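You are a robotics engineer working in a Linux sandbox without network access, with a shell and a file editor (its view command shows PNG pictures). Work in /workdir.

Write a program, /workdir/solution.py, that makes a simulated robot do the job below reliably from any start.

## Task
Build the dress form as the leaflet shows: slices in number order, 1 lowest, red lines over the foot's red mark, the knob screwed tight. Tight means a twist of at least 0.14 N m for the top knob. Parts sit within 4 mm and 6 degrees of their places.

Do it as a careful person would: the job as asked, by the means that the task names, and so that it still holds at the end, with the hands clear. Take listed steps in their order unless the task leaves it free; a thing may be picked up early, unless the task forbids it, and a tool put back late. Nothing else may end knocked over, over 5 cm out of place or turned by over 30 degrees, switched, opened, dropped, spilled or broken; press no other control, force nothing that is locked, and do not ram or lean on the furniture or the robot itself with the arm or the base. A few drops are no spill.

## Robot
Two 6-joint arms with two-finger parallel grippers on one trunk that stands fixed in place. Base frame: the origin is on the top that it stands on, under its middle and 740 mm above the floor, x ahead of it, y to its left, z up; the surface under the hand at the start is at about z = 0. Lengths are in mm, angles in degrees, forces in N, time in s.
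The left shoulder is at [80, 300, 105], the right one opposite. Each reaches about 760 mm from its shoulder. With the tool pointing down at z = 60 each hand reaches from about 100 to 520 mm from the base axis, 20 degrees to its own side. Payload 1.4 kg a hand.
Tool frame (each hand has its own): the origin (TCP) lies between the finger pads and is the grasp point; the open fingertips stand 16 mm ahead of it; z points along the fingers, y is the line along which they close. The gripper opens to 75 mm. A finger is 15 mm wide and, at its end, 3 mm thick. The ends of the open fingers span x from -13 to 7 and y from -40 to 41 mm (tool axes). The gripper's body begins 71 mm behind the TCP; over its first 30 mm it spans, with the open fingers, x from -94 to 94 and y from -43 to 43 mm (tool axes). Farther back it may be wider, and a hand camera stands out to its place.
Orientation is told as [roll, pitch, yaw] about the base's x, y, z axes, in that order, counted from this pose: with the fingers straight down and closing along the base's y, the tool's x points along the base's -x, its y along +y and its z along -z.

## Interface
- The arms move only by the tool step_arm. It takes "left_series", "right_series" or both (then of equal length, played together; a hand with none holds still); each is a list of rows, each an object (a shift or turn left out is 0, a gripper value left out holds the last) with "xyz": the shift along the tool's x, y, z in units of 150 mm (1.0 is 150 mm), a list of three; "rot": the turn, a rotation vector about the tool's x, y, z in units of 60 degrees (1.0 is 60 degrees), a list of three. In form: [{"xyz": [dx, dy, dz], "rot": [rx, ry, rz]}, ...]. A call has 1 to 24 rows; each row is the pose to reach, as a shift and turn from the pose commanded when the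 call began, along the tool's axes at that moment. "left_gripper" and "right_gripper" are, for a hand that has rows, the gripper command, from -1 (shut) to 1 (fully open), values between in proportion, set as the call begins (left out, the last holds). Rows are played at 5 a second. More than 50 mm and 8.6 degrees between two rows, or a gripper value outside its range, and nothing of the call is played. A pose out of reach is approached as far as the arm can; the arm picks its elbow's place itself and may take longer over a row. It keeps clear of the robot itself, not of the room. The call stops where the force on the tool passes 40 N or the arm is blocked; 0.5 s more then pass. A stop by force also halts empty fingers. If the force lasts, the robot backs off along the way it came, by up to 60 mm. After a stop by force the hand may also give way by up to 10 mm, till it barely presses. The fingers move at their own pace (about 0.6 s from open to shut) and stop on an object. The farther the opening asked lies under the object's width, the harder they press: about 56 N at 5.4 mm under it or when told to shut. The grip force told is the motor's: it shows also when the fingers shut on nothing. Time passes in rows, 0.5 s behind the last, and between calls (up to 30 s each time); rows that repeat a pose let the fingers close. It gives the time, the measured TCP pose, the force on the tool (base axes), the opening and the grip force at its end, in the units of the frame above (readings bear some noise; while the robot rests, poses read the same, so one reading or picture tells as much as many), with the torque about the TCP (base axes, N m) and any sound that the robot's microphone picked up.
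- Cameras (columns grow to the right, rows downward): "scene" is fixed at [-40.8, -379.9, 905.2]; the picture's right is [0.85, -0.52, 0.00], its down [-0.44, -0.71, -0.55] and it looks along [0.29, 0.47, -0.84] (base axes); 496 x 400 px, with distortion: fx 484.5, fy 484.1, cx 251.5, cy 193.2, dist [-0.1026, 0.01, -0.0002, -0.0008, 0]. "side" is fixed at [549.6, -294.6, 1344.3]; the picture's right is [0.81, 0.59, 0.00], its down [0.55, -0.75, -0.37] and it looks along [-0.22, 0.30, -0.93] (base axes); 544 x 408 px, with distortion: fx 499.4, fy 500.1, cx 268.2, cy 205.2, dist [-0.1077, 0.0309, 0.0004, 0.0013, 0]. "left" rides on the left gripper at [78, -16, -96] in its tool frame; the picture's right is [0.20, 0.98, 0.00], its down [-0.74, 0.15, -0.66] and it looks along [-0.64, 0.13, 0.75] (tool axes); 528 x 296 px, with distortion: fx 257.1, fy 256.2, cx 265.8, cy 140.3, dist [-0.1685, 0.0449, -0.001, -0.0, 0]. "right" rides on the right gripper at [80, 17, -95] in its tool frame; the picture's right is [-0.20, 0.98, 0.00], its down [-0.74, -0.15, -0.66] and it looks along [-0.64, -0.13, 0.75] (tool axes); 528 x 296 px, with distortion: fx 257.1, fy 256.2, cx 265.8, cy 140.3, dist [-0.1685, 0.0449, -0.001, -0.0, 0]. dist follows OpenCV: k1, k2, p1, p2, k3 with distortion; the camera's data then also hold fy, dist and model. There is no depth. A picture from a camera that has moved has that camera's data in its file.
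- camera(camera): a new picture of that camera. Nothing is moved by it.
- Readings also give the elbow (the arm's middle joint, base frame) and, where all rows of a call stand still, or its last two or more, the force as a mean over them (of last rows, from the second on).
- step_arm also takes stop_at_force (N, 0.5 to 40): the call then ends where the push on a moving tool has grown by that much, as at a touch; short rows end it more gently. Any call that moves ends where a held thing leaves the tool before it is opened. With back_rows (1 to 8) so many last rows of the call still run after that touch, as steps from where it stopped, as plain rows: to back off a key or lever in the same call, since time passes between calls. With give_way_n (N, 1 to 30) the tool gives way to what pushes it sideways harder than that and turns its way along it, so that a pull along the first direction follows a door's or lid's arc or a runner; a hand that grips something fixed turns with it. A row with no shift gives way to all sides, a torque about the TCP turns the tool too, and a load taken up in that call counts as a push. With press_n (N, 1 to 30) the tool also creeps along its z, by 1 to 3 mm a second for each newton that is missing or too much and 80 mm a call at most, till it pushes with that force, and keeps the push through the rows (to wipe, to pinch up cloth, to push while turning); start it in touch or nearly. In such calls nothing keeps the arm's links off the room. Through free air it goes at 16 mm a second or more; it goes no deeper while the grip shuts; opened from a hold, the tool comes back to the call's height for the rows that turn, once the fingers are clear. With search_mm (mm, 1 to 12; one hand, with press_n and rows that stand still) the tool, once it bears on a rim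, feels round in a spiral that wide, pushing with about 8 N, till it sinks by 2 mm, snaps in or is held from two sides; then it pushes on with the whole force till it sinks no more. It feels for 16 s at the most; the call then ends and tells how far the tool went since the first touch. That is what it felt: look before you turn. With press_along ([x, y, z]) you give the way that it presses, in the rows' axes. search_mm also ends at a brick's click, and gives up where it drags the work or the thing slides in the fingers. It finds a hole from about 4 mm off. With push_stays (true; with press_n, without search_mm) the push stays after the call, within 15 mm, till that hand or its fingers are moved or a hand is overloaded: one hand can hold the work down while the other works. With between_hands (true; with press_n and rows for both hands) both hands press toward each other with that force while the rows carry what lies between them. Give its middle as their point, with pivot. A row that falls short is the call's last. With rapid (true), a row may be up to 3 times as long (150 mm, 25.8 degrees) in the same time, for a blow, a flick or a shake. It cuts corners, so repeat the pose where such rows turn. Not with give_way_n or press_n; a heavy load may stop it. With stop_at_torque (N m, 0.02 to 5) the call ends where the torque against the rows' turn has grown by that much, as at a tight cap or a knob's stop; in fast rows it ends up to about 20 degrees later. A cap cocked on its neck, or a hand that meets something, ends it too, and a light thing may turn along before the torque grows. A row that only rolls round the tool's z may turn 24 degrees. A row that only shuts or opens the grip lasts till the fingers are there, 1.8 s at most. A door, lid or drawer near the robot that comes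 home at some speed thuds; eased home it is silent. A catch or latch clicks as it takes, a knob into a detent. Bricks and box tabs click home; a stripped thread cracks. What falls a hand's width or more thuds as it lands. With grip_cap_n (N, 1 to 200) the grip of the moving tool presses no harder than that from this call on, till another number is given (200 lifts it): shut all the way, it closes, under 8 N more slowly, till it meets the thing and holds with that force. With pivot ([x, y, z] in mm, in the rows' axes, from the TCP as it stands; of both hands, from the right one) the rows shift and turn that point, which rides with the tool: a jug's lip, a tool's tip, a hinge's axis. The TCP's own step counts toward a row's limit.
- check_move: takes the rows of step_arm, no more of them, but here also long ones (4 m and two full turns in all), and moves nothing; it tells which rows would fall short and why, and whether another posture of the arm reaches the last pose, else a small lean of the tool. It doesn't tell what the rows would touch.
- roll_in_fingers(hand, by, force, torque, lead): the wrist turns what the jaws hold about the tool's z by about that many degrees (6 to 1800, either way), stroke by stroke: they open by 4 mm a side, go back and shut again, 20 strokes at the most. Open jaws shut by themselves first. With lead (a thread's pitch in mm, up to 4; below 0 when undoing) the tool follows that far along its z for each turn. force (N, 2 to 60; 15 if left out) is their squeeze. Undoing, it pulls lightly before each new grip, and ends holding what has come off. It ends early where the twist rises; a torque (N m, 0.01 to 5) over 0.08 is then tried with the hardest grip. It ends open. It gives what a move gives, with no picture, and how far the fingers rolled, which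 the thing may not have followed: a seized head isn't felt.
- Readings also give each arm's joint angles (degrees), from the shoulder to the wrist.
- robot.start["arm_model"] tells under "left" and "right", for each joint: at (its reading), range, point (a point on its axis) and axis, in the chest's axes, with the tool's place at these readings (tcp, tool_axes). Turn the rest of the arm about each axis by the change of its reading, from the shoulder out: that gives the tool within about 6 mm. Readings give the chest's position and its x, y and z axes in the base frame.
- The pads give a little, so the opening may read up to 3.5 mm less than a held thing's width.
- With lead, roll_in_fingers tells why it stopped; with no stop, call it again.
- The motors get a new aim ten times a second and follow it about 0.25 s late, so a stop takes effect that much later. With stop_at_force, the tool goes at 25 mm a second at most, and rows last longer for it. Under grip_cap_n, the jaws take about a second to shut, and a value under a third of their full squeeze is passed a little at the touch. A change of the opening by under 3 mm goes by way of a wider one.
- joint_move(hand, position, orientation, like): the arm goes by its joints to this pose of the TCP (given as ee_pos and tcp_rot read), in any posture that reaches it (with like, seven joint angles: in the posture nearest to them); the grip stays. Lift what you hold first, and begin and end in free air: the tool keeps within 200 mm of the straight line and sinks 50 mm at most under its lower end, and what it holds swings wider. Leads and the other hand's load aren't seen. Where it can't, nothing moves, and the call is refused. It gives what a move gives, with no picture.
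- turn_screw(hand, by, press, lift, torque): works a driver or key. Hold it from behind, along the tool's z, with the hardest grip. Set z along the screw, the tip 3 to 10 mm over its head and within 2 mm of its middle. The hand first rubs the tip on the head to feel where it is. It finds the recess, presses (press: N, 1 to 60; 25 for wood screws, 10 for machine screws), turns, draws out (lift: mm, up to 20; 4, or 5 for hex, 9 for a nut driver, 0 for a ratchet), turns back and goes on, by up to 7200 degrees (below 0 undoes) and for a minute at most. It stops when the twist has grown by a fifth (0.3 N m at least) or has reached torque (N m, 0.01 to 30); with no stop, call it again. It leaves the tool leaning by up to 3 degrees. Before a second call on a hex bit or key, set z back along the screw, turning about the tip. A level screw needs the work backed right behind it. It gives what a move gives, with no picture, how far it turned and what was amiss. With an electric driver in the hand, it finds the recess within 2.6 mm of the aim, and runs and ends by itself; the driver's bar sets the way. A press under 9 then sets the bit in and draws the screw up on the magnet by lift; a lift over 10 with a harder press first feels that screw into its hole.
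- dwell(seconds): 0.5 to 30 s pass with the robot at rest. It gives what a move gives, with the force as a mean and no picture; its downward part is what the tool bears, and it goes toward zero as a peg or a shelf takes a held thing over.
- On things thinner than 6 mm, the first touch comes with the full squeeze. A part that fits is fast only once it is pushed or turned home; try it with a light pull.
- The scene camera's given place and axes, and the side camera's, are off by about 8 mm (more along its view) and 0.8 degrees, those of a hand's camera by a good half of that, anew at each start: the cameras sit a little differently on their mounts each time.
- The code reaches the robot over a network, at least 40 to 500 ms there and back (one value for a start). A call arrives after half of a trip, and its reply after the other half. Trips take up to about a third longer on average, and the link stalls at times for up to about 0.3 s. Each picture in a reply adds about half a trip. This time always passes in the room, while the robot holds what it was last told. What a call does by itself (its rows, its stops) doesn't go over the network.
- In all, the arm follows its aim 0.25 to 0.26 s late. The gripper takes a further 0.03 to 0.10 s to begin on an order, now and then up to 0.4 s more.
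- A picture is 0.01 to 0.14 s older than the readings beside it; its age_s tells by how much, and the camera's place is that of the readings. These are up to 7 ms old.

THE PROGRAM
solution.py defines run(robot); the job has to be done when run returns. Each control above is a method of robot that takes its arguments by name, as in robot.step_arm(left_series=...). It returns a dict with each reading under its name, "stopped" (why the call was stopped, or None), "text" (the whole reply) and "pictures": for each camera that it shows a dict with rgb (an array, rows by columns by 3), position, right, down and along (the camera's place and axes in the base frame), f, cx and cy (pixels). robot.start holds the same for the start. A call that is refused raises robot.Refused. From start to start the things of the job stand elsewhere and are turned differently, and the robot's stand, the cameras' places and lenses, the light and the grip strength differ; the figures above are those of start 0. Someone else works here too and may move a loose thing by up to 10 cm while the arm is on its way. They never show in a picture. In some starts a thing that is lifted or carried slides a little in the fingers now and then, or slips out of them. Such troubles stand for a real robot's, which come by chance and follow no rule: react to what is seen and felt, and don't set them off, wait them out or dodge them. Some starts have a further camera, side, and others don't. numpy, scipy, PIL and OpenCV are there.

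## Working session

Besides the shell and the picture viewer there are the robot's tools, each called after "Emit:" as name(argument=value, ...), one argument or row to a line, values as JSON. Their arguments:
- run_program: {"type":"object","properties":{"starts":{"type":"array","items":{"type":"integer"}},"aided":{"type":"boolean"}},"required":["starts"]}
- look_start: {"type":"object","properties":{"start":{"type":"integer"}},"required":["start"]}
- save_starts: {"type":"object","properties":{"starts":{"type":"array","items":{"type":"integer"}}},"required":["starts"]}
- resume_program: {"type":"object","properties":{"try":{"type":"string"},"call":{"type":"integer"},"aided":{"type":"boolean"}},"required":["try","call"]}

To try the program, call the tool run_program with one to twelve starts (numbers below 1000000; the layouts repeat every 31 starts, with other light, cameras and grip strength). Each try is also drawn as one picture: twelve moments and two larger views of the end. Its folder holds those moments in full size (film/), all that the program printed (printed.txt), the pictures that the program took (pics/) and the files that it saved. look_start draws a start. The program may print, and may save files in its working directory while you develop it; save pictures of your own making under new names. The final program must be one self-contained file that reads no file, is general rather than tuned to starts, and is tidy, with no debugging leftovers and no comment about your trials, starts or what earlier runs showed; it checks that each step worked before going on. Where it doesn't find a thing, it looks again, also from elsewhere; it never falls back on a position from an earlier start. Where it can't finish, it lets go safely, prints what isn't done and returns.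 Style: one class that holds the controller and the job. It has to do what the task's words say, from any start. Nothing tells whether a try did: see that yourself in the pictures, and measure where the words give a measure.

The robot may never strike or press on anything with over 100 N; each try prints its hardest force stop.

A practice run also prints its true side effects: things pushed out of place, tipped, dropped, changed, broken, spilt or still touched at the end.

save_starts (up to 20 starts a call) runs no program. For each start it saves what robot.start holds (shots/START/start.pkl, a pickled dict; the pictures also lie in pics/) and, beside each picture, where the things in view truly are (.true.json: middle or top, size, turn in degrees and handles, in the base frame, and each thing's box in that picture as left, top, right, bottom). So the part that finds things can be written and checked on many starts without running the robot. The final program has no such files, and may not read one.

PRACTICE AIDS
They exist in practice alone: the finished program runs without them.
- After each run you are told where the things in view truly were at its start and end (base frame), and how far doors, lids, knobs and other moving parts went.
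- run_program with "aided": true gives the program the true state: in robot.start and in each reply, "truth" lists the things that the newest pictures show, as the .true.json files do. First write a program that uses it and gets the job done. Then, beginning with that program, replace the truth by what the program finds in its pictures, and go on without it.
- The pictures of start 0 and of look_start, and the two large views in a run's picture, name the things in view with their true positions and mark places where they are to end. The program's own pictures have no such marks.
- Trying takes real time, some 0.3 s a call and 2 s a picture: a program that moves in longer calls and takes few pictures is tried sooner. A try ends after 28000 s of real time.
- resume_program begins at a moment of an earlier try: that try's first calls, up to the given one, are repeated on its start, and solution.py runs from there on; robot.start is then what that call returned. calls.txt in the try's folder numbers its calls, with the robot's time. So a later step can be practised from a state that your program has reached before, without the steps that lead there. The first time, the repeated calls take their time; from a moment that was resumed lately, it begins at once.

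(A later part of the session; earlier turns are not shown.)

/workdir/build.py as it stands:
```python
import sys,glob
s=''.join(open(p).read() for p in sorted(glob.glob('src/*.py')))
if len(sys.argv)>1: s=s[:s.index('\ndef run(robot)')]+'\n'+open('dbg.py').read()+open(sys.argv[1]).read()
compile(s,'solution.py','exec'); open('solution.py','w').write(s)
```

```bash
cd /workdir; sed -n 206,372p src/g_job.py
```

```text
        self.measure_load(self.look(hand), spins)

    def drag(self, hand, name, spot, axes):
        """Draws a slice out of a corner where the fingers can't get round it, with their tips in its hole."""
        def hook(height):
            return self.hook_point(self.place(name)[0] + height * UP, axes)

        self.use(hand)
        self.travel(hand, self.joints_for(hand, self.look_points(hook(0), axes)[0], axes), ROD_OPENING)
        self.confirm(self.look(hand), name)
        self.slide(hand, self.look_points(hook(0), axes)[1], axes)
        self.confirm(self.look(hand), name)
        self.grip(hand, 0)
        self.slide(hand, hook(4), axes)
        self.settle(hand, hook(4), axes, within=1.0)
        self.slide(hand, hook(-8), axes, stride=4)
        self.known.discard(name)
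        way = np.linspace(0, spot - self.place(name)[0], 6)
        self.trace(hand, hook(-4) + way, axes, 10)
        self.lose(name, spot)
        self.rise(hand, self.pose(hand)[0][2] + APPROACH)

    def pull(self, name, hand, turn, tilt, shift):
        """Pulls a slice along the table by one end; lifted with such a grip, it would swing down."""
        self.take_hold(hand, name, turn, tilt, shift)
        (point, axes), place = self.pose(hand), self.state[self.slots[name]]
        way = np.linspace(0, rot(2, place[2] + turn) @ [np.sign(shift) * PULL, 0, 0], 6)
        try:
            self.trace(hand, point + way, axes, 10)
        finally:
            self.put(name, place + (self.pose(hand)[0] - point) * [1, 1, 0], [2, 2, 4])
            self.grip(hand, self.open_for(name, turn))
        self.back_off(hand)
        self.confirm(self.look(hand), name)

    def rescue(self, name, lie):
        """Takes up a fallen part as it lies and puts it down upright, or at least where that is easier to do."""
        hand, point, axes, opening, part_axes = self.plan_rescue(name, lie)
        self.put(name, np.r_[lie.middle[:2], bearing(lie.axes[:, 0])], 5)
        try:
            self.use(hand)
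            self.travel(hand, self.joints_for(hand, point - APPROACH * axes[:, 2], axes), opening)
        finally:
            self.known.discard(name)
        self.slide(hand, point, axes, stride=8)
        self.settle(hand, point, axes, within=1.0)
        self.grip(hand, 0, self.squeeze(name, awkward=True))
        if self.opening(hand) < 5:
            self.grip(hand, opening)
            return self.back_off(hand)
        self.lift(hand, name, lie.middle - self.shapes[name].height / 2 * part_axes[:, 2], part_axes, opening)
        self.free_hands()

    def let_go(self, hand):
        """Opens the fingers and draws back along them."""
        held, self.held[hand] = self.held[hand], None
        self.grip(hand, held.opening if held else ROD_OPENING)
        self.back_off(hand)

    def back_off(self, hand):
        point, axes = self.pose(hand)
        ways = np.linspace(point - APPROACH * axes[:, 2], point, 12, endpoint=False)
        reached = self.joint_room(hand, self.joints_for(hand, ways, axes)) > 0
        if reached.any():
            self.slide(hand, ways[np.argmax(reached)])

    def put_down(self, hand, place):
        """Sets the held part on the table."""
        def goal(height):
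            return self.carry_pose(hand, np.r_[place[:2], height], rot(2, place[2]))

        name = self.held[hand].name
        self.travel(hand, self.joints_for(hand, *goal(APPROACH)))
        # A part that can't be made out is set down all the same, and looked for afterwards.
        with contextlib.suppress(Trouble):
            self.measure_load(self.look(hand))
        self.slide(hand, *goal(10))
        self.slide(hand, *goal(-1), stride=6)
        self.put(name, np.r_[self.load_place(hand)[:2], place[2]], [2, 2, 4])
        self.let_go(hand)
        self.confirm(self.look(hand), name)

    def lay_aside(self, hand, places, worths):
        """Puts the held part down at the best of these places that the hand has room for, as it holds the part."""
        held = self.held[hand]
        points, axes = self.carry_pose(hand, places * [1, 1, 0], rot(2, places[:, 2]))
        room = self.table_margin(hand, held.name, points, axes, held.opening)
        if room.max() < 1:
            return self.tip_out(hand)
        self.put_down(hand, places[np.argmax(worths + np.minimum(room, 10) - 40 * (room < 2))])

    def tip_out(self, hand):
        """Lets go, close over the table, of a part that the hand can't set down flat."""
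        name, (point, axes) = self.held[hand].name, self.plan_release(hand)
        self.travel(hand, self.joints_for(hand, point + APPROACH * UP, axes))
        self.slide(hand, point + UP, axes, stride=8)
        self.lose(name, point)
        self.let_go(hand)

    def free_hands(self):
        for hand, held in self.held.items():
            if held:
                self.lay_aside(hand, *self.waiting_places(held.name))

    # ---------------------------------------------------------------- the job

    def set_foot(self):
        """Turns the foot by its rod, and shifts it if need be, to where the building hand can thread the slices."""
        self.locate("foot")
        for _ in range(6):
            self.builder, goal = self.plan_foot()
            self.check_foot()
            miss = goal - self.state[self.slots["foot"]]
            if length(miss[:2]) < 10 and abs(wrap(miss[2])) < 8:
                return
            self.move_foot(*self.plan_foot_stroke(goal))
            self.check_foot()
        raise Trouble("the foot could not be set right")

    def move_foot(self, hand, turn, tilt, way):
        """Grips the rod and turns the foot on the table, taking most of its weight if it also has to shift."""
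        self.use(hand)
        point, axes = self.foot_grasp_pose(way[0], turn, tilt)
        self.travel(hand, self.joints_for(hand, point - ROD_APPROACH * axes[:, 2], axes), ROD_OPENING)
        if "rod" not in self.observe_form(self.look(hand)):
            return
        while way[1, 3] > 5 and self.slack(hand, self.joints_for(hand, *self.foot_grasp_pose(way, turn, tilt)),
                                           way[:, 3]).min() < 3:
            way = way * [1, 1, 1, 0.85]
        points, axes = self.foot_grasp_pose(way, turn, tilt)
        self.slide(hand, points[0], axes[0])
        self.settle(hand, points[0], axes[0], within=1)
        self.grip(hand, 0)
        try:
            if self.opening(hand) > 2:
                self.trace(hand, points, axes, 6)
        finally:
            point, end_axes = self.pose(hand)
            self.put("foot", self.state[self.slots["foot"]] + way[0, :3]
                     + np.r_[(point - points[0])[:2], to_rotvec(end_axes @ axes[0].T)[2]], [5, 5, 7])
            self.let_go(hand)

    def fetch(self, name):
        """Takes a part in the building hand, first moving it elsewhere if it can't go from where it is to the rod."""
        for _ in range(5):
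            self.locate(name)
            grasp = self.plan_grasp(name)
            if grasp:
                return self.pick(self.builder, name, *grasp)
            places, worths = self.waiting_places(name)
            room, hand, turn, tilt = self.plan_move(name, places, worths)
            if name in SLICES and room < 1 or name in TAPERED and self.skew(name, turn):
                drag_room, drag_hand, spot, axes = self.plan_drag(name, places, worths)
                pull_room, *pull = self.plan_pull(name)
                if max(room, drag_room, -16) < min(pull_room - 2, 0):
                    self.pull(name, *pull)
                    continue
                if drag_room > np.clip(room + 2, -16, 2):
                    self.drag(drag_hand, name, spot, axes)
                    continue
            if room < -16:
                raise Trouble(f"no hand can get at the {name}")
            self.pick(hand, name, turn, tilt)
            self.lay_aside(hand, places, worths)
        raise Trouble(f"no grip takes the {name} to the rod")

    def rod_pose(self, height, offset=(0, 0, 0)):
```

```bash
cd /workdir; python3 build.py; python3 -m py_compile solution.py && awk 'length>120' solution.py; grep -niE "debug|truth|pickle|open\(|start [0-9]" solution.py; cp solution.py v/solution_046.py; rm -rf v/src_046; cp -r src v/src_046; free -m
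```

```text
               total        used        free      shared  buff/cache   available
Mem:            3984         389        2841          13        1003        3594
Swap:              0           0           0
```

Emit:
run_program(
  starts=[121,122,123,124,125,126,127],
  aided=false,
)

```text
start 121: the program ran to its end; ended at 1369 s after 817 calls; force stops 0; side effects: none; picture: runs/047_start121/film.png
truly, at the start (base frame, mm): dress form foot middle [325.0, 71.0, 125.0], turned -94.0 degrees; turned stem middle [279.0, 322.0, 16.0], turned 133.0 degrees; hem plate middle [438.0, -14.0, 5.0], turned 66.0 degrees; number one slice middle [411.0, -249.0, 9.0], turned -13.0 degrees; number two slice middle [411.0, 243.0, 9.0], turned -54.0 degrees; number three slice middle [154.0, 271.0, 9.0], turned 79.0 degrees; number four slice middle [295.0, 197.0, 9.0], turned -162.0 degrees; number five slice middle [202.0, 140.0, 9.0], turned -88.0 degrees; number six slice middle [482.0, -142.0, 9.0], turned -14.0 degrees; number seven slice middle [202.0, -212.0, 9.0], turned -168.0 degrees; number eight slice middle [169.0, 1.0, 9.0], turned -44.0 degrees; number nine slice middle [283.0, -78.0, 9.0], turned 85.0 degrees; pale neck middle [474.0, 122.0, 9.0], turned -28.0 degrees; brass collar middle [418.0, 146.0, 5.0], turned -27.0 degrees; top knob middle [220.0, -119.0, 14.0], turned 75.0 degrees; peg rail middle [330.0, -326.0, 22.0], turned 0.0 degrees
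truly, at the end (base frame, mm): dress form foot middle [324.0, 67.0, 125.0], turned -61.0 degrees; turned stem middle [324.0, 67.0, 36.0], turned 22.0 degrees; hem plate middle [325.0, 67.0, 56.0], turned 131.0 degrees; number one slice middle [325.0, 68.0, 69.0], turned -61.0 degrees; number two slice middle [325.0, 68.0, 86.0], turned -61.0 degrees; number three slice middle [325.0, 67.0, 103.0], turned -61.0 degrees; number four slice middle [324.0, 67.0, 120.0], turned -61.0 degrees; number five slice middle [323.0, 67.0, 137.0], turned -60.0 degrees; number six slice middle [321.0, 65.0, 154.0], turned -60.0 degrees; number seven slice middle [321.0, 66.0, 171.0], turned -60.0 degrees; number eight slice middle [322.0, 66.0, 188.0], turned -60.0 degrees; number nine slice middle [325.0, 68.0, 205.0], turned -59.0 degrees; pale neck middle [324.0, 67.0, 222.0], turned -60.0 degrees; brass collar middle [324.0, 67.0, 236.0], turned -58.0 degrees; top knob middle [324.0, 67.0, 255.0], turned 97.0 degrees; folded yellow t-shirt middle [316.0, 501.0, 30.0], turned -89.0 degrees
The dress form is built and its knob is tight.

start 122: the program ran to its end; ended at 1975 s after 1075 calls; force stops 0; side effects: none; picture: runs/047_start122/film.png
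truly, at the start (base frame, mm): dress form foot middle [305.0, 100.0, 125.0], turned -90.0 degrees; turned stem middle [423.0, 207.0, 16.0], turned 29.0 degrees; hem plate middle [285.0, 232.0, 5.0], turned 95.0 degrees; number one slice middle [353.0, 5.0, 9.0], turned 0.0 degrees; number two slice middle [420.0, 298.0, 9.0], turned 61.0 degrees; number three slice middle [166.0, 195.0, 9.0], turned -30.0 degrees; number four slice middle [211.0, 327.0, 9.0], turned 178.0 degrees; number five slice middle [273.0, -180.0, 9.0], turned 53.0 degrees; number six slice middle [465.0, -151.0, 9.0], turned -34.0 degrees; number seven slice middle [103.0, -70.0, 9.0], turned -61.0 degrees; number eight slice middle [175.0, 52.0, 9.0], turned 109.0 degrees; number nine slice middle [488.0, 66.0, 9.0], turned 84.0 degrees; pale neck middle [365.0, 207.0, 9.0], turned 49.0 degrees; brass collar middle [269.0, -38.0, 5.0], turned 63.0 degrees; top knob middle [351.0, -90.0, 14.0], turned -73.0 degrees; peg rail middle [330.0, -276.0, 22.0], turned 0.0 degrees
truly, at the end (base frame, mm): dress form foot middle [308.0, 98.0, 125.0], turned -61.0 degrees; turned stem middle [308.0, 98.0, 36.0], turned -23.0 degrees; hem plate middle [309.0, 98.0, 56.0], turned 59.0 degrees; number one slice middle [309.0, 99.0, 69.0], turned -61.0 degrees; number two slice middle [309.0, 99.0, 86.0], turned -61.0 degrees; number three slice middle [309.0, 98.0, 103.0], turned -60.0 degrees; number four slice middle [308.0, 98.0, 120.0], turned -60.0 degrees; number five slice middle [307.0, 97.0, 137.0], turned -61.0 degrees; number six slice middle [305.0, 96.0, 154.0], turned -61.0 degrees; number seven slice middle [306.0, 97.0, 171.0], turned -61.0 degrees; number eight slice middle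 [307.0, 97.0, 188.0], turned -61.0 degrees; number nine slice middle [309.0, 98.0, 205.0], turned -61.0 degrees; pale neck middle [308.0, 98.0, 222.0], turned 74.0 degrees; brass collar middle [308.0, 98.0, 236.0], turned 76.0 degrees; top knob middle [308.0, 98.0, 255.0], turned -57.0 degrees; folded yellow t-shirt middle [316.0, 551.0, 30.0], turned -89.0 degrees
the slice 4 slipped out of the fingers; trying again
the slice 4 slipped out of the fingers; trying again
the slice 6 can't be made out in the fingers; trying again
the slice 6 slipped out of the fingers; trying again
the slice 8 slipped out of the fingers; trying again
the slice 9 slipped out of the fingers; trying again
The dress form is built and its knob is tight.

start 123: the program ran to its end; ended at 1431 s after 860 calls; force stops 0; side effects: none; picture: runs/047_start123/film.png
truly, at the start (base frame, mm): dress form foot middle [197.0, 29.0, 125.0], turned -153.0 degrees; turned stem middle [545.0, 290.0, 16.0], turned 178.0 degrees; hem plate middle [477.0, 132.0, 5.0], turned 158.0 degrees; number one slice middle [334.0, -15.0, 9.0], turned -14.0 degrees; number two slice middle [371.0, 279.0, 9.0], turned 101.0 degrees; number three slice middle [188.0, 155.0, 9.0], turned -169.0 degrees; number four slice middle [254.0, 270.0, 9.0], turned 152.0 degrees; number five slice middle [199.0, -254.0, 9.0], turned -163.0 degrees; number six slice middle [463.0, -127.0, 9.0], turned -11.0 degrees; number seven slice middle [254.0, -151.0, 9.0], turned -78.0 degrees; number eight slice middle [375.0, 146.0, 9.0], turned 165.0 degrees; number nine slice middle [449.0, 31.0, 9.0], turned -6.0 degrees; pale neck middle [183.0, -105.0, 9.0], turned 139.0 degrees; brass collar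 middle [496.0, -35.0, 5.0], turned 112.0 degrees; top knob middle [389.0, -243.0, 14.0], turned 72.0 degrees; peg rail middle [330.0, -326.0, 22.0], turned 0.0 degrees
truly, at the end (base frame, mm): dress form foot middle [198.0, 24.0, 125.0], turned -148.0 degrees; turned stem middle [198.0, 24.0, 36.0], turned 138.0 degrees; hem plate middle [198.0, 23.0, 56.0], turned -168.0 degrees; number one slice middle [198.0, 23.0, 69.0], turned -148.0 degrees; number two slice middle [199.0, 23.0, 86.0], turned -148.0 degrees; number three slice middle [198.0, 24.0, 103.0], turned -147.0 degrees; number four slice middle [198.0, 24.0, 120.0], turned -147.0 degrees; number five slice middle [197.0, 25.0, 137.0], turned -148.0 degrees; number six slice middle [196.0, 27.0, 154.0], turned -147.0 degrees; number seven slice middle [196.0, 27.0, 171.0], turned -148.0 degrees; number eight slice middle [197.0, 26.0, 188.0], turned -148.0 degrees; number nine slice middle [198.0, 23.0, 205.0], turned -148.0 degrees; pale neck middle [198.0, 24.0, 222.0], turned 98.0 degrees; brass collar middle [198.0, 24.0, 236.0], turned 134.0 degrees; top knob middle [198.0, 24.0, 255.0], turned 108.0 degrees; reel stand base middle [310.0, -640.0, 9.0], turned -90.0 degrees
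the slice 2 is not where it was; trying again
The dress form is built and its knob is tight.

start 124: the program ran to its end; ended at 1299 s after 818 calls; force stops 0; side effects: none; picture: runs/047_start124/film.png
truly, at the start (base frame, mm): dress form foot middle [329.0, 107.0, 125.0], turned -91.0 degrees; turned stem middle [259.0, 219.0, 16.0], turned 3.0 degrees; hem plate middle [509.0, 387.0, 5.0], turned -16.0 degrees; number one slice middle [342.0, -16.0, 9.0], turned 0.0 degrees; number two slice middle [419.0, 298.0, 9.0], turned 158.0 degrees; number three slice middle [192.0, 178.0, 9.0], turned -101.0 degrees; number four slice middle [226.0, 289.0, 9.0], turned 158.0 degrees; number five slice middle [232.0, -55.0, 9.0], turned 76.0 degrees; number six slice middle [108.0, 26.0, 9.0], turned 114.0 degrees; number seven slice middle [348.0, -162.0, 9.0], turned -170.0 degrees; number eight slice middle [373.0, 205.0, 9.0], turned 179.0 degrees; number nine slice middle [446.0, -1.0, 9.0], turned -84.0 degrees; pale neck middle [258.0, 24.0, 9.0], turned 86.0 degrees; brass collar middle [229.0, -201.0, 5.0], turned 144.0 degrees; top knob middle [349.0, -89.0, 14.0], turned -45.0 degrees; peg rail middle [330.0, -276.0, 22.0], turned 0.0 degrees
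truly, at the end (base frame, mm): dress form foot middle [334.0, 105.0, 125.0], turned -101.0 degrees; turned stem middle [334.0, 105.0, 36.0], turned -15.0 degrees; number one slice middle [336.0, 105.0, 69.0], turned -100.0 degrees; number two slice middle [336.0, 104.0, 86.0], turned -100.0 degrees; number three slice middle [335.0, 105.0, 103.0], turned -101.0 degrees; number four slice middle [334.0, 105.0, 120.0], turned -101.0 degrees; number five slice middle [333.0, 105.0, 137.0], turned -100.0 degrees; number six slice middle [330.0, 106.0, 154.0], turned -100.0 degrees; number seven slice middle [331.0, 105.0, 171.0], turned -99.0 degrees; number eight slice middle [333.0, 105.0, 188.0], turned -99.0 degrees; number nine slice middle [335.0, 105.0, 205.0], turned -99.0 degrees; pale neck middle [334.0, 105.0, 222.0], turned 49.0 degrees; brass collar middle [334.0, 105.0, 236.0], turned 134.0 degrees; top knob middle [334.0, 105.0, 255.0], turned -72.0 degrees; reel stand base middle [310.0, -590.0, 9.0], turned -90.0 degrees; folded yellow t-shirt middle [316.0, 551.0, 30.0], turned -89.0 degrees
The dress form is built and its knob is tight.

start 125: the program ran to its end; ended at 1448 s after 817 calls; force stops 0; side effects: none; picture: runs/047_start125/film.png
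truly, at the start (base frame, mm): dress form foot middle [247.0, 40.0, 125.0], turned 11.0 degrees; turned stem middle [494.0, 291.0, 16.0], turned 127.0 degrees; hem plate middle [486.0, 224.0, 5.0], turned 176.0 degrees; number one slice middle [293.0, -78.0, 9.0], turned -15.0 degrees; number two slice middle [368.0, 246.0, 9.0], turned -178.0 degrees; number three slice middle [245.0, 165.0, 9.0], turned -161.0 degrees; number four slice middle [232.0, 278.0, 9.0], turned 175.0 degrees; number five slice middle [152.0, -240.0, 9.0], turned -167.0 degrees; number six slice middle [471.0, -192.0, 9.0], turned -52.0 degrees; number seven slice middle [121.0, -41.0, 9.0], turned -84.0 degrees; number eight slice middle [364.0, 174.0, 9.0], turned -179.0 degrees; number nine slice middle [406.0, 77.0, 9.0], turned 104.0 degrees; pale neck middle [418.0, -105.0, 9.0], turned -33.0 degrees; brass collar middle [566.0, -242.0, 5.0], turned 34.0 degrees; top knob middle [477.0, 125.0, 14.0], turned 22.0 degrees; peg rail middle [330.0, -326.0, 22.0], turned 0.0 degrees
truly, at the end (base frame, mm): dress form foot middle [253.0, 43.0, 125.0], turned -48.0 degrees; turned stem middle [253.0, 42.0, 36.0], turned 36.0 degrees; hem plate middle [253.0, 43.0, 56.0], turned 116.0 degrees; number one slice middle [254.0, 43.0, 69.0], turned -48.0 degrees; number two slice middle [254.0, 43.0, 86.0], turned -48.0 degrees; number three slice middle [254.0, 43.0, 103.0], turned -48.0 degrees; number four slice middle [253.0, 42.0, 120.0], turned -48.0 degrees; number five slice middle [252.0, 42.0, 137.0], turned -48.0 degrees; number six slice middle [250.0, 40.0, 154.0], turned -48.0 degrees; number seven slice middle [251.0, 41.0, 171.0], turned -48.0 degrees; number eight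 slice middle [252.0, 41.0, 188.0], turned -47.0 degrees; number nine slice middle [254.0, 43.0, 205.0], turned -47.0 degrees; pale neck middle [253.0, 43.0, 222.0], turned -10.0 degrees; brass collar middle [254.0, 43.0, 236.0], turned -46.0 degrees; top knob middle [253.0, 43.0, 255.0], turned -30.0 degrees; reel stand base middle [310.0, -640.0, 9.0], turned -90.0 degrees
the slice 3 slipped out of the fingers; trying again
The dress form is built and its knob is tight.

start 126: the program ran to its end; ended at 1512 s after 896 calls; force stops 0; side effects: none; picture: runs/047_start126/film.png
truly, at the start (base frame, mm): dress form foot middle [306.0, 42.0, 125.0], turned -86.0 degrees; turned stem middle [209.0, -56.0, 16.0], turned 96.0 degrees; hem plate middle [407.0, 298.0, 5.0], turned -71.0 degrees; number one slice middle [354.0, -91.0, 9.0], turned 10.0 degrees; number two slice middle [422.0, 81.0, 9.0], turned 93.0 degrees; number three slice middle [149.0, 64.0, 9.0], turned -104.0 degrees; number four slice middle [240.0, 242.0, 9.0], turned 176.0 degrees; number five slice middle [202.0, -128.0, 9.0], turned -171.0 degrees; number six slice middle [448.0, -133.0, 9.0], turned -93.0 degrees; number seven slice middle [197.0, -247.0, 9.0], turned -14.0 degrees; number eight slice middle [349.0, 207.0, 9.0], turned 179.0 degrees; number nine slice middle [240.0, 163.0, 9.0], turned -23.0 degrees; pale neck middle [443.0, -236.0, 9.0], turned 103.0 degrees; brass collar middle [504.0, -59.0, 5.0], turned -14.0 degrees; top knob middle [570.0, -235.0, 14.0], turned -64.0 degrees; peg rail middle [330.0, -326.0, 22.0], turned 0.0 degrees
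truly, at the end (base frame, mm): dress form foot middle [310.0, 49.0, 125.0], turned -66.0 degrees; turned stem middle [311.0, 49.0, 36.0], turned 130.0 degrees; hem plate middle [310.0, 49.0, 56.0], turned -129.0 degrees; number one slice middle [312.0, 49.0, 69.0], turned -66.0 degrees; number two slice middle [311.0, 49.0, 86.0], turned -66.0 degrees; number three slice middle [311.0, 49.0, 103.0], turned -66.0 degrees; number four slice middle [310.0, 49.0, 120.0], turned -65.0 degrees; number five slice middle [310.0, 48.0, 137.0], turned -65.0 degrees; number six slice middle [307.0, 47.0, 154.0], turned -64.0 degrees; number seven slice middle [308.0, 47.0, 171.0], turned -64.0 degrees; number eight slice middle [309.0, 48.0, 188.0], turned -64.0 degrees; number nine slice middle [311.0, 49.0, 205.0], turned -64.0 degrees; pale neck middle [311.0, 49.0, 222.0], turned -119.0 degrees; brass collar middle [311.0, 49.0, 236.0], turned 25.0 degrees; top knob middle [310.0, 49.0, 255.0], turned 79.0 degrees; reel stand base middle [310.0, -640.0, 9.0], turned -90.0 degrees
The dress form is built and its knob is tight.

start 127: the program ran to its end; ended at 1439 s after 830 calls; force stops 0; side effects: none; picture: runs/047_start127/film.png
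truly, at the start (base frame, mm): dress form foot middle [300.0, 168.0, 125.0], turned -88.0 degrees; turned stem middle [426.0, 113.0, 16.0], turned -177.0 degrees; hem plate middle [481.0, 372.0, 5.0], turned -169.0 degrees; number one slice middle [178.0, 14.0, 9.0], turned 19.0 degrees; number two slice middle [365.0, 385.0, 9.0], turned 149.0 degrees; number three slice middle [191.0, 238.0, 9.0], turned -109.0 degrees; number four slice middle [202.0, 369.0, 9.0], turned -168.0 degrees; number five slice middle [288.0, -58.0, 9.0], turned 103.0 degrees; number six slice middle [536.0, -117.0, 9.0], turned -129.0 degrees; number seven slice middle [301.0, 44.0, 9.0], turned -125.0 degrees; number eight slice middle [395.0, 279.0, 9.0], turned -23.0 degrees; number nine slice middle [389.0, 29.0, 9.0], turned 81.0 degrees; pale neck middle [145.0, 127.0, 9.0], turned -73.0 degrees; brass collar middle [496.0, 233.0, 5.0], turned -154.0 degrees; top knob middle [74.0, 59.0, 14.0], turned -126.0 degrees; peg rail middle [330.0, -294.0, 22.0], turned 0.0 degrees
truly, at the end (base frame, mm): dress form foot middle [303.0, 165.0, 125.0], turned -51.0 degrees; turned stem middle [303.0, 165.0, 36.0], turned -87.0 degrees; hem plate middle [303.0, 165.0, 56.0], turned 151.0 degrees; number one slice middle [304.0, 166.0, 69.0], turned -51.0 degrees; number two slice middle [304.0, 166.0, 86.0], turned -52.0 degrees; number three slice middle [303.0, 165.0, 103.0], turned -51.0 degrees; number four slice middle [302.0, 164.0, 120.0], turned -51.0 degrees; number five slice middle [302.0, 164.0, 137.0], turned -50.0 degrees; number six slice middle [300.0, 162.0, 154.0], turned -50.0 degrees; number seven slice middle [301.0, 163.0, 171.0], turned -49.0 degrees; number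 eight slice middle [301.0, 163.0, 188.0], turned -49.0 degrees; number nine slice middle [303.0, 165.0, 205.0], turned -50.0 degrees; pale neck middle [303.0, 164.0, 222.0], turned 12.0 degrees; brass collar middle [303.0, 165.0, 236.0], turned 177.0 degrees; top knob middle [303.0, 165.0, 255.0], turned -24.0 degrees; folded yellow t-shirt middle [316.0, 601.0, 30.0], turned -89.0 degrees
the slice 1 is not where it was; trying again
The dress form is built and its knob is tight.
```

View /workdir/runs/047_start124/film.png

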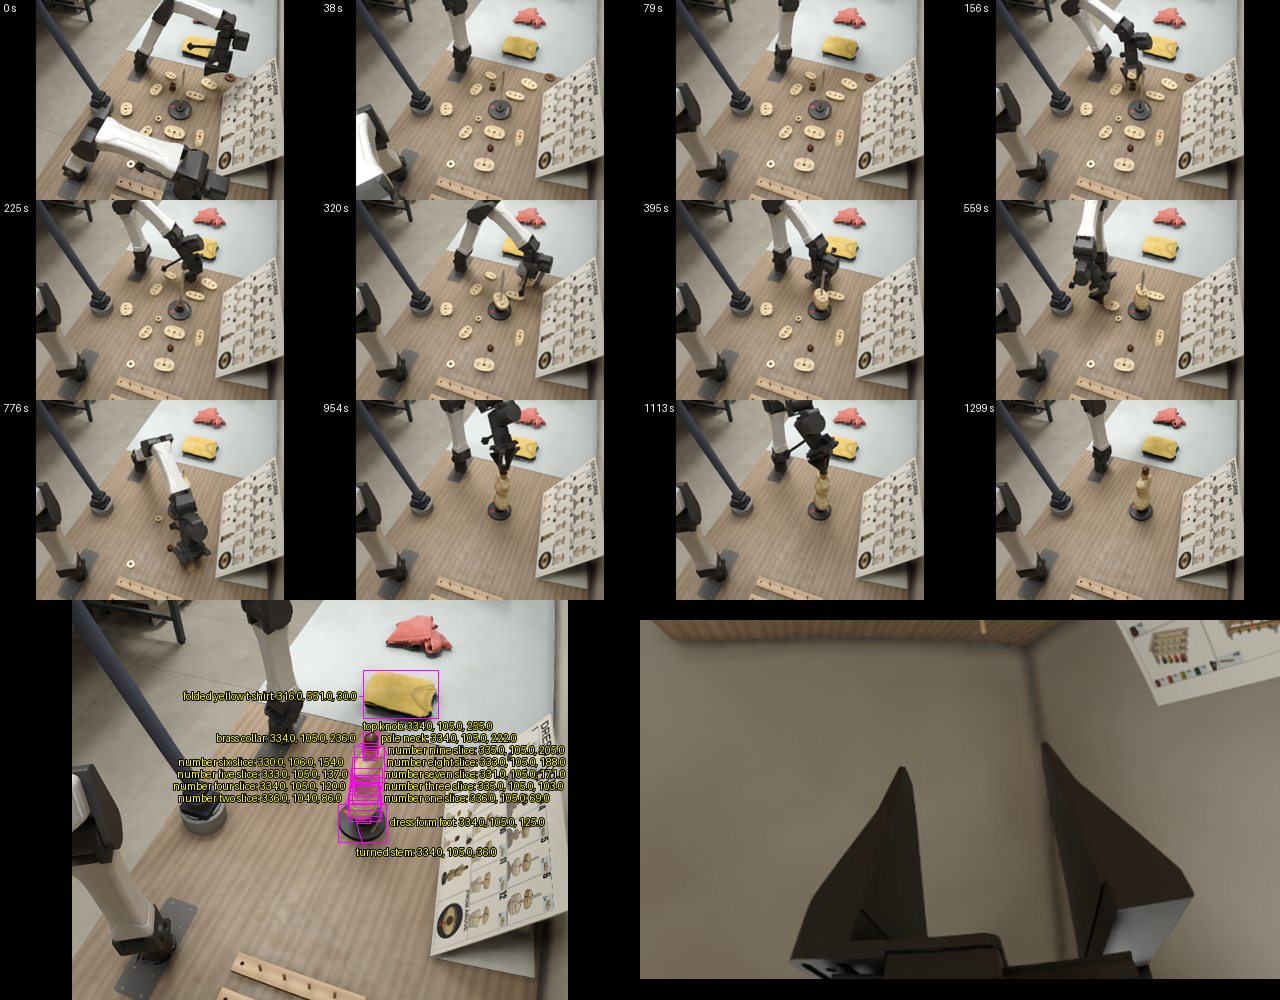

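View /workdir/runs/047_start122/film.png

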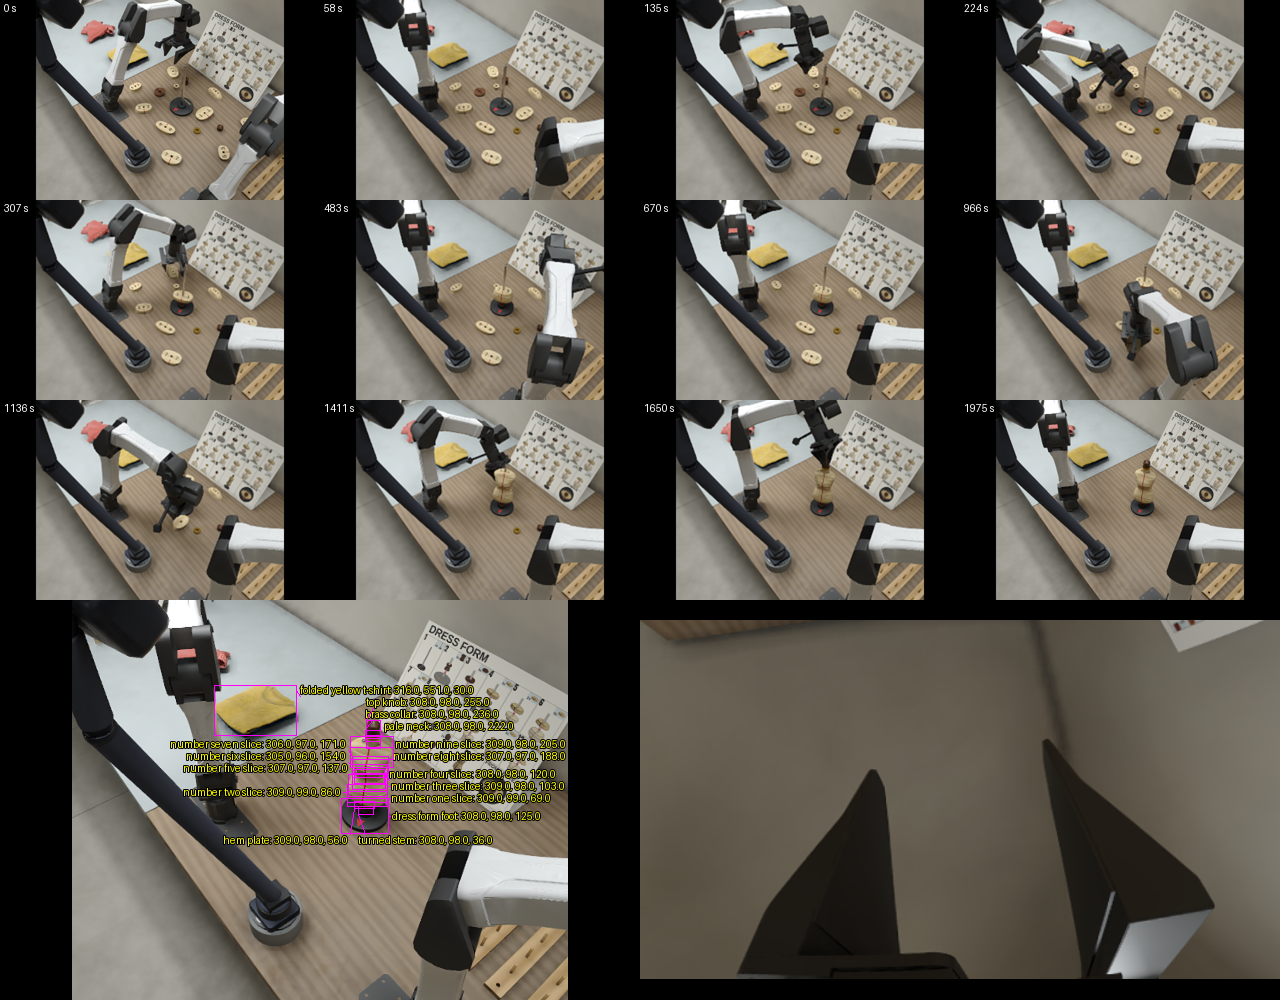

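```bash
cd /workdir; ls runs/047_start124 runs/047_start124/film; df -h . | tail -1
```

```text
runs/047_start124:
calls.txt
film
film.png
pics
printed.txt
solution.py

runs/047_start124/film:
00_0s.png
01_38s.png
02_79s.png
03_156s.png
04_225s.png
05_320s.png
06_395s.png
07_559s.png
08_776s.png
09_954s.png
10_1113s.png
11_1299s.png
/dev/vda        252G   14G   68G  17% /
```

Emit:
run_program(
  starts=[128,129,130,131,132,133,134],
  aided=false,
)

```text
start 128: the program ran to its end; ended at 1467 s after 894 calls; force stops 0; side effects: none; picture: runs/048_start128/film.png
truly, at the start (base frame, mm): dress form foot middle [320.0, 511.0, 125.0], turned -61.0 degrees; turned stem middle [477.0, 596.0, 16.0], turned 126.0 degrees; hem plate middle [382.0, 688.0, 5.0], turned -148.0 degrees; number one slice middle [351.0, 375.0, 9.0], turned 101.0 degrees; number two slice middle [150.0, 708.0, 9.0], turned 173.0 degrees; number three slice middle [466.0, 444.0, 9.0], turned 57.0 degrees; number four slice middle [272.0, 703.0, 9.0], turned 173.0 degrees; number five slice middle [232.0, 234.0, 9.0], turned -173.0 degrees; number six slice middle [367.0, 259.0, 9.0], turned 170.0 degrees; number seven slice middle [144.0, 171.0, 9.0], turned -86.0 degrees; number eight slice middle [137.0, 553.0, 9.0], turned -90.0 degrees; number nine slice middle [228.0, 342.0, 9.0], turned 5.0 degrees; pale neck middle [201.0, 481.0, 9.0], turned 86.0 degrees; brass collar middle [429.0, 345.0, 5.0], turned -43.0 degrees; top knob middle [485.0, 272.0, 14.0], turned -88.0 degrees; name bar middle [455.0, -240.0, 11.0], turned -90.0 degrees
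truly, at the end (base frame, mm): dress form foot middle [311.0, 523.0, 125.0], turned -152.0 degrees; turned stem middle [311.0, 524.0, 36.0], turned 30.0 degrees; hem plate middle [311.0, 524.0, 56.0], turned 169.0 degrees; number one slice middle [312.0, 522.0, 69.0], turned -152.0 degrees; number two slice middle [311.0, 522.0, 86.0], turned -152.0 degrees; number three slice middle [312.0, 523.0, 103.0], turned -152.0 degrees; number four slice middle [311.0, 523.0, 120.0], turned -151.0 degrees; number five slice middle [311.0, 524.0, 137.0], turned -152.0 degrees; number six slice middle [310.0, 527.0, 154.0], turned -151.0 degrees; number seven slice middle [310.0, 526.0, 171.0], turned -151.0 degrees; number eight slice middle [310.0, 525.0, 188.0], turned -151.0 degrees; number nine slice middle [312.0, 523.0, 205.0], turned -150.0 degrees; pale neck middle [311.0, 523.0, 222.0], turned 24.0 degrees; brass collar middle [311.0, 523.0, 236.0], turned -43.0 degrees; top knob middle [311.0, 523.0, 255.0], turned -82.0 degrees; folded yellow t-shirt middle [316.0, 901.0, 30.0], turned -89.0 degrees
the slice 3 is not where it was; trying again
the right arm was stopped; trying again
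the slice 7 slipped out of the fingers; trying again
The dress form is built and its knob is tight.

start 129: the program ran to its end; ended at 1730 s after 894 calls; force stops 0; side effects: none; picture: runs/048_start129/film.png
truly, at the start (base frame, mm): dress form foot middle [189.0, 221.0, 125.0], turned -14.0 degrees; turned stem middle [483.0, 355.0, 16.0], turned 129.0 degrees; hem plate middle [423.0, 439.0, 5.0], turned -89.0 degrees; number one slice middle [389.0, -21.0, 9.0], turned 57.0 degrees; number two slice middle [394.0, 535.0, 9.0], turned -91.0 degrees; number three slice middle [257.0, 360.0, 9.0], turned 155.0 degrees; number four slice middle [182.0, 468.0, 9.0], turned -155.0 degrees; number five slice middle [191.0, 44.0, 9.0], turned -179.0 degrees; number six slice middle [485.0, 186.0, 9.0], turned 95.0 degrees; number seven slice middle [175.0, -39.0, 9.0], turned -68.0 degrees; number eight slice middle [379.0, 346.0, 9.0], turned -141.0 degrees; number nine slice middle [387.0, 198.0, 9.0], turned -64.0 degrees; pale neck middle [312.0, 120.0, 9.0], turned -158.0 degrees; brass collar middle [563.0, -11.0, 5.0], turned 64.0 degrees; top knob middle [477.0, -42.0, 14.0], turned -143.0 degrees; peg rail middle [330.0, -262.0, 22.0], turned 0.0 degrees
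truly, at the end (base frame, mm): dress form foot middle [262.0, 211.0, 125.0], turned -21.0 degrees; turned stem middle [263.0, 212.0, 36.0], turned 83.0 degrees; hem plate middle [262.0, 212.0, 56.0], turned -138.0 degrees; number one slice middle [263.0, 212.0, 69.0], turned -21.0 degrees; number two slice middle [263.0, 212.0, 86.0], turned -21.0 degrees; number three slice middle [263.0, 212.0, 103.0], turned -21.0 degrees; number four slice middle [262.0, 211.0, 120.0], turned -21.0 degrees; number five slice middle [262.0, 210.0, 137.0], turned -20.0 degrees; number six slice middle [261.0, 208.0, 154.0], turned -23.0 degrees; number seven slice middle [262.0, 208.0, 171.0], turned -21.0 degrees; number eight slice middle [262.0, 209.0, 188.0], turned -21.0 degrees; number nine slice middle [263.0, 212.0, 205.0], turned -21.0 degrees; pale neck middle [262.0, 211.0, 222.0], turned 161.0 degrees; brass collar middle [262.0, 211.0, 236.0], turned -29.0 degrees; top knob middle [262.0, 211.0, 255.0], turned -139.0 degrees; stepped cheek middle [305.0, -615.0, 84.0], turned -90.0 degrees
the slice 6 can't be made out in the fingers; trying again
the slice 6 slipped out of the fingers; trying again
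the collar slipped out of the fingers; trying again
The dress form is built and its knob is tight.

start 130: the program ran to its end; ended at 1432 s after 896 calls; force stops 0; side effects: none; picture: runs/048_start130/film.png
truly, at the start (base frame, mm): dress form foot middle [462.0, -62.0, 125.0], turned 4.0 degrees; turned stem middle [582.0, 305.0, 16.0], turned -155.0 degrees; hem plate middle [313.0, 72.0, 5.0], turned 0.0 degrees; number one slice middle [430.0, -232.0, 9.0], turned 10.0 degrees; number two slice middle [384.0, 253.0, 9.0], turned -169.0 degrees; number three slice middle [178.0, 143.0, 9.0], turned 87.0 degrees; number four slice middle [175.0, 246.0, 9.0], turned -175.0 degrees; number five slice middle [133.0, 47.0, 9.0], turned 105.0 degrees; number six slice middle [111.0, -148.0, 9.0], turned 8.0 degrees; number seven slice middle [322.0, -70.0, 9.0], turned -132.0 degrees; number eight slice middle [380.0, 171.0, 9.0], turned -180.0 degrees; number nine slice middle [472.0, 114.0, 9.0], turned 82.0 degrees; pale neck middle [287.0, -228.0, 9.0], turned 65.0 degrees; brass collar middle [220.0, 51.0, 5.0], turned -44.0 degrees; top knob middle [222.0, -248.0, 14.0], turned 73.0 degrees; peg rail middle [330.0, -326.0, 22.0], turned 0.0 degrees
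truly, at the end (base frame, mm): dress form foot middle [381.0, -127.0, 125.0], turned -3.0 degrees; turned stem middle [381.0, -128.0, 36.0], turned 91.0 degrees; hem plate middle [381.0, -128.0, 56.0], turned -42.0 degrees; number one slice middle [380.0, -126.0, 69.0], turned -2.0 degrees; number two slice middle [380.0, -126.0, 86.0], turned -2.0 degrees; number three slice middle [381.0, -126.0, 103.0], turned -3.0 degrees; number four slice middle [381.0, -128.0, 120.0], turned -2.0 degrees; number five slice middle [380.0, -128.0, 137.0], turned -2.0 degrees; number six slice middle [381.0, -131.0, 154.0], turned 2.0 degrees; number seven slice middle [380.0, -130.0, 171.0], turned -2.0 degrees; number eight slice middle [380.0, -129.0, 188.0], turned -1.0 degrees; number nine slice middle [381.0, -126.0, 205.0], turned -3.0 degrees; pale neck middle [380.0, -127.0, 222.0], turned 86.0 degrees; brass collar middle [380.0, -127.0, 236.0], turned -92.0 degrees; top knob middle [381.0, -127.0, 255.0], turned 119.0 degrees; reel stand base middle [310.0, -640.0, 9.0], turned -90.0 degrees
the slice 2 is not where it was; trying again
The dress form is built and its knob is tight.

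start 131: the program ran to its end; ended at 1752 s after 923 calls; force stops 0; side effects: none; picture: runs/048_start131/film.png
truly, at the start (base frame, mm): dress form foot middle [344.0, 62.0, 125.0], turned 6.0 degrees; turned stem middle [421.0, 167.0, 16.0], turned 111.0 degrees; hem plate middle [489.0, 324.0, 5.0], turned -53.0 degrees; number one slice middle [314.0, -124.0, 9.0], turned -172.0 degrees; number two slice middle [378.0, 304.0, 9.0], turned -105.0 degrees; number three slice middle [191.0, 169.0, 9.0], turned -169.0 degrees; number four slice middle [231.0, 254.0, 9.0], turned -171.0 degrees; number five slice middle [133.0, -24.0, 9.0], turned -119.0 degrees; number six slice middle [472.0, 76.0, 9.0], turned -99.0 degrees; number seven slice middle [170.0, 78.0, 9.0], turned -154.0 degrees; number eight slice middle [343.0, 187.0, 9.0], turned 98.0 degrees; number nine slice middle [474.0, -22.0, 9.0], turned -3.0 degrees; pale neck middle [378.0, -250.0, 9.0], turned -80.0 degrees; brass collar middle [400.0, -114.0, 5.0], turned -82.0 degrees; top knob middle [227.0, -123.0, 14.0], turned -84.0 degrees; peg rail middle [330.0, -326.0, 22.0], turned 0.0 degrees
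truly, at the end (base frame, mm): dress form foot middle [342.0, 61.0, 125.0], turned 122.0 degrees; turned stem middle [343.0, 60.0, 36.0], turned 82.0 degrees; hem plate middle [342.0, 61.0, 56.0], turned -170.0 degrees; number one slice middle [341.0, 60.0, 69.0], turned 122.0 degrees; number two slice middle [341.0, 60.0, 86.0], turned 122.0 degrees; number three slice middle [342.0, 60.0, 103.0], turned 122.0 degrees; number four slice middle [343.0, 61.0, 120.0], turned 122.0 degrees; number five slice middle [343.0, 61.0, 137.0], turned 123.0 degrees; number six slice middle [345.0, 63.0, 154.0], turned 124.0 degrees; number seven slice middle [345.0, 62.0, 171.0], turned 125.0 degrees; number eight slice middle [344.0, 62.0, 188.0], turned 124.0 degrees; number nine slice middle [342.0, 60.0, 205.0], turned 124.0 degrees; pale neck middle [342.0, 61.0, 222.0], turned 123.0 degrees; brass collar middle [342.0, 60.0, 236.0], turned -78.0 degrees; top knob middle [342.0, 61.0, 255.0], turned -49.0 degrees; folded yellow t-shirt middle [316.0, 501.0, 30.0], turned -89.0 degrees
the stem is not where it was; trying again
the slice 4 slipped out of the fingers; trying again
the slice 7 slipped out of the fingers; trying again
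The dress form is built and its knob is tight.

start 132: the program ran to its end; ended at 1658 s after 856 calls; force stops 2, the hardest at 43 N; side effects: none; picture: runs/048_start132/film.png
truly, at the start (base frame, mm): dress form foot middle [341.0, 245.0, 125.0], turned -87.0 degrees; turned stem middle [343.0, 395.0, 16.0], turned -172.0 degrees; hem plate middle [497.0, 541.0, 5.0], turned 147.0 degrees; number one slice middle [465.0, -6.0, 9.0], turned -156.0 degrees; number two slice middle [453.0, 447.0, 9.0], turned 23.0 degrees; number three slice middle [194.0, 363.0, 9.0], turned -9.0 degrees; number four slice middle [175.0, 462.0, 9.0], turned 175.0 degrees; number five slice middle [283.0, 149.0, 9.0], turned -5.0 degrees; number six slice middle [122.0, 3.0, 9.0], turned 57.0 degrees; number seven slice middle [294.0, 58.0, 9.0], turned 15.0 degrees; number eight slice middle [186.0, 193.0, 9.0], turned -53.0 degrees; number nine slice middle [477.0, 317.0, 9.0], turned 66.0 degrees; pale neck middle [224.0, -18.0, 9.0], turned -176.0 degrees; brass collar middle [401.0, 129.0, 5.0], turned 67.0 degrees; top knob middle [377.0, -7.0, 14.0], turned 48.0 degrees; peg rail middle [330.0, -262.0, 22.0], turned 0.0 degrees
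truly, at the end (base frame, mm): dress form foot middle [345.0, 255.0, 125.0], turned -43.0 degrees; turned stem middle [345.0, 255.0, 36.0], turned 147.0 degrees; hem plate middle [345.0, 254.0, 56.0], turned -51.0 degrees; number one slice middle [346.0, 256.0, 69.0], turned -43.0 degrees; number two slice middle [346.0, 256.0, 86.0], turned -42.0 degrees; number three slice middle [345.0, 255.0, 103.0], turned -43.0 degrees; number four slice middle [344.0, 254.0, 120.0], turned -41.0 degrees; number five slice middle [344.0, 254.0, 137.0], turned -41.0 degrees; number six slice middle [343.0, 252.0, 154.0], turned -42.0 degrees; number seven slice middle [343.0, 253.0, 171.0], turned -43.0 degrees; number eight slice middle [344.0, 253.0, 188.0], turned -42.0 degrees; number nine slice middle [346.0, 256.0, 205.0], turned -42.0 degrees; pale neck middle [345.0, 255.0, 222.0], turned -140.0 degrees; brass collar middle [345.0, 255.0, 236.0], turned 55.0 degrees; top knob middle [345.0, 255.0, 255.0], turned 64.0 degrees; stepped cheek middle [305.0, -615.0, 84.0], turned -90.0 degrees
the slice 2 is not where it was; trying again
the left arm was stopped; trying again
the left arm was stopped; trying again
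The dress form is built and its knob is tight.

start 133: the program ran to its end; ended at 1628 s after 899 calls; force stops 0; side effects: none; picture: runs/048_start133/film.png
truly, at the start (base frame, mm): dress form foot middle [178.0, 39.0, 125.0], turned 74.0 degrees; turned stem middle [425.0, 93.0, 16.0], turned 160.0 degrees; hem plate middle [476.0, 248.0, 5.0], turned 92.0 degrees; number one slice middle [367.0, -69.0, 9.0], turned -94.0 degrees; number two slice middle [373.0, 281.0, 9.0], turned 113.0 degrees; number three slice middle [152.0, 177.0, 9.0], turned 149.0 degrees; number four slice middle [235.0, 271.0, 9.0], turned 166.0 degrees; number five slice middle [334.0, 25.0, 9.0], turned -89.0 degrees; number six slice middle [443.0, -224.0, 9.0], turned 168.0 degrees; number seven slice middle [273.0, -120.0, 9.0], turned -62.0 degrees; number eight slice middle [323.0, 174.0, 9.0], turned 11.0 degrees; number nine slice middle [434.0, 162.0, 9.0], turned 175.0 degrees; pale neck middle [473.0, 36.0, 9.0], turned -171.0 degrees; brass collar middle [177.0, -118.0, 5.0], turned -149.0 degrees; top knob middle [397.0, 35.0, 14.0], turned -109.0 degrees; peg rail middle [330.0, -326.0, 22.0], turned 0.0 degrees
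truly, at the end (base frame, mm): dress form foot middle [176.0, 42.0, 125.0], turned 65.0 degrees; turned stem middle [177.0, 42.0, 36.0], turned -174.0 degrees; hem plate middle [176.0, 42.0, 56.0], turned 5.0 degrees; number one slice middle [175.0, 42.0, 69.0], turned 67.0 degrees; number two slice middle [175.0, 42.0, 86.0], turned 66.0 degrees; number three slice middle [176.0, 42.0, 103.0], turned 67.0 degrees; number four slice middle [177.0, 42.0, 120.0], turned 66.0 degrees; number five slice middle [178.0, 42.0, 137.0], turned 66.0 degrees; number six slice middle [180.0, 41.0, 154.0], turned 65.0 degrees; number seven slice middle [179.0, 41.0, 171.0], turned 65.0 degrees; number eight slice middle [178.0, 41.0, 188.0], turned 65.0 degrees; number nine slice middle [176.0, 42.0, 205.0], turned 65.0 degrees; pale neck middle [177.0, 42.0, 222.0], turned -143.0 degrees; brass collar middle [177.0, 42.0, 236.0], turned -171.0 degrees; top knob middle [176.0, 42.0, 255.0], turned -90.0 degrees; folded yellow t-shirt middle [316.0, 501.0, 30.0], turned -89.0 degrees
The dress form is built and its knob is tight.

start 134: the program ran to its end; ended at 1862 s after 904 calls; force stops 0; side effects: none; picture: runs/048_start134/film.png
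truly, at the start (base frame, mm): dress form foot middle [314.0, 351.0, 125.0], turned -89.0 degrees; turned stem middle [135.0, 602.0, 16.0], turned -53.0 degrees; hem plate middle [252.0, 631.0, 5.0], turned -46.0 degrees; number one slice middle [421.0, 239.0, 9.0], turned 76.0 degrees; number two slice middle [442.0, 583.0, 9.0], turned 163.0 degrees; number three slice middle [347.0, 490.0, 9.0], turned -177.0 degrees; number four slice middle [222.0, 486.0, 9.0], turned 160.0 degrees; number five slice middle [148.0, 371.0, 9.0], turned 18.0 degrees; number six slice middle [370.0, 70.0, 9.0], turned 23.0 degrees; number seven slice middle [197.0, 74.0, 9.0], turned 124.0 degrees; number eight slice middle [497.0, 448.0, 9.0], turned 89.0 degrees; number nine slice middle [418.0, 388.0, 9.0], turned -95.0 degrees; pale neck middle [277.0, 175.0, 9.0], turned -10.0 degrees; brass collar middle [498.0, 178.0, 5.0], turned -52.0 degrees; top knob middle [317.0, 235.0, 14.0], turned 171.0 degrees; name bar middle [455.0, -340.0, 11.0], turned -90.0 degrees
truly, at the end (base frame, mm): dress form foot middle [316.0, 358.0, 125.0], turned -154.0 degrees; turned stem middle [317.0, 357.0, 36.0], turned -125.0 degrees; hem plate middle [317.0, 357.0, 56.0], turned -129.0 degrees; number one slice middle [317.0, 357.0, 69.0], turned -154.0 degrees; number two slice middle [317.0, 356.0, 86.0], turned -154.0 degrees; number three slice middle [317.0, 357.0, 103.0], turned -154.0 degrees; number four slice middle [316.0, 358.0, 120.0], turned -154.0 degrees; number five slice middle [316.0, 359.0, 137.0], turned -154.0 degrees; number six slice middle [315.0, 361.0, 154.0], turned -154.0 degrees; number seven slice middle [315.0, 360.0, 171.0], turned -154.0 degrees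; number eight slice middle [315.0, 359.0, 188.0], turned -154.0 degrees; number nine slice middle [317.0, 357.0, 205.0], turned -153.0 degrees; pale neck middle [316.0, 357.0, 222.0], turned 2.0 degrees; brass collar middle [317.0, 357.0, 236.0], turned -27.0 degrees; top knob middle [316.0, 358.0, 255.0], turned -179.0 degrees; stepped cheek middle [305.0, -567.0, 84.0], turned -90.0 degrees
the left arm was stopped; trying again
the slice 8 slipped out of the fingers; trying again
The dress form is built and its knob is tight.
```

```bash
cd /workdir; for s in 128 132 134; do echo == $s; cat runs/048_start$s/printed.txt; grep -v "step_arm$\|camera$" runs/048_start$s/calls.txt | cut -c1-250| head -20; done
```

```text
== 128
the slice 3 is not where it was; trying again
the right arm was stopped; trying again
the slice 7 slipped out of the fingers; trying again
The dress form is built and its knob is tight.
440 738.8 s joint_move
== 132
the slice 2 is not where it was; trying again
the left arm was stopped; trying again
the left arm was stopped; trying again
The dress form is built and its knob is tight.
271 567.3 s joint_move
277 578.5 s joint_move
321 660.8 s joint_move
== 134
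the left arm was stopped; trying again
the slice 8 slipped out of the fingers; trying again
The dress form is built and its knob is tight.
255 544.4 s joint_move
444 955.0 s joint_move
```

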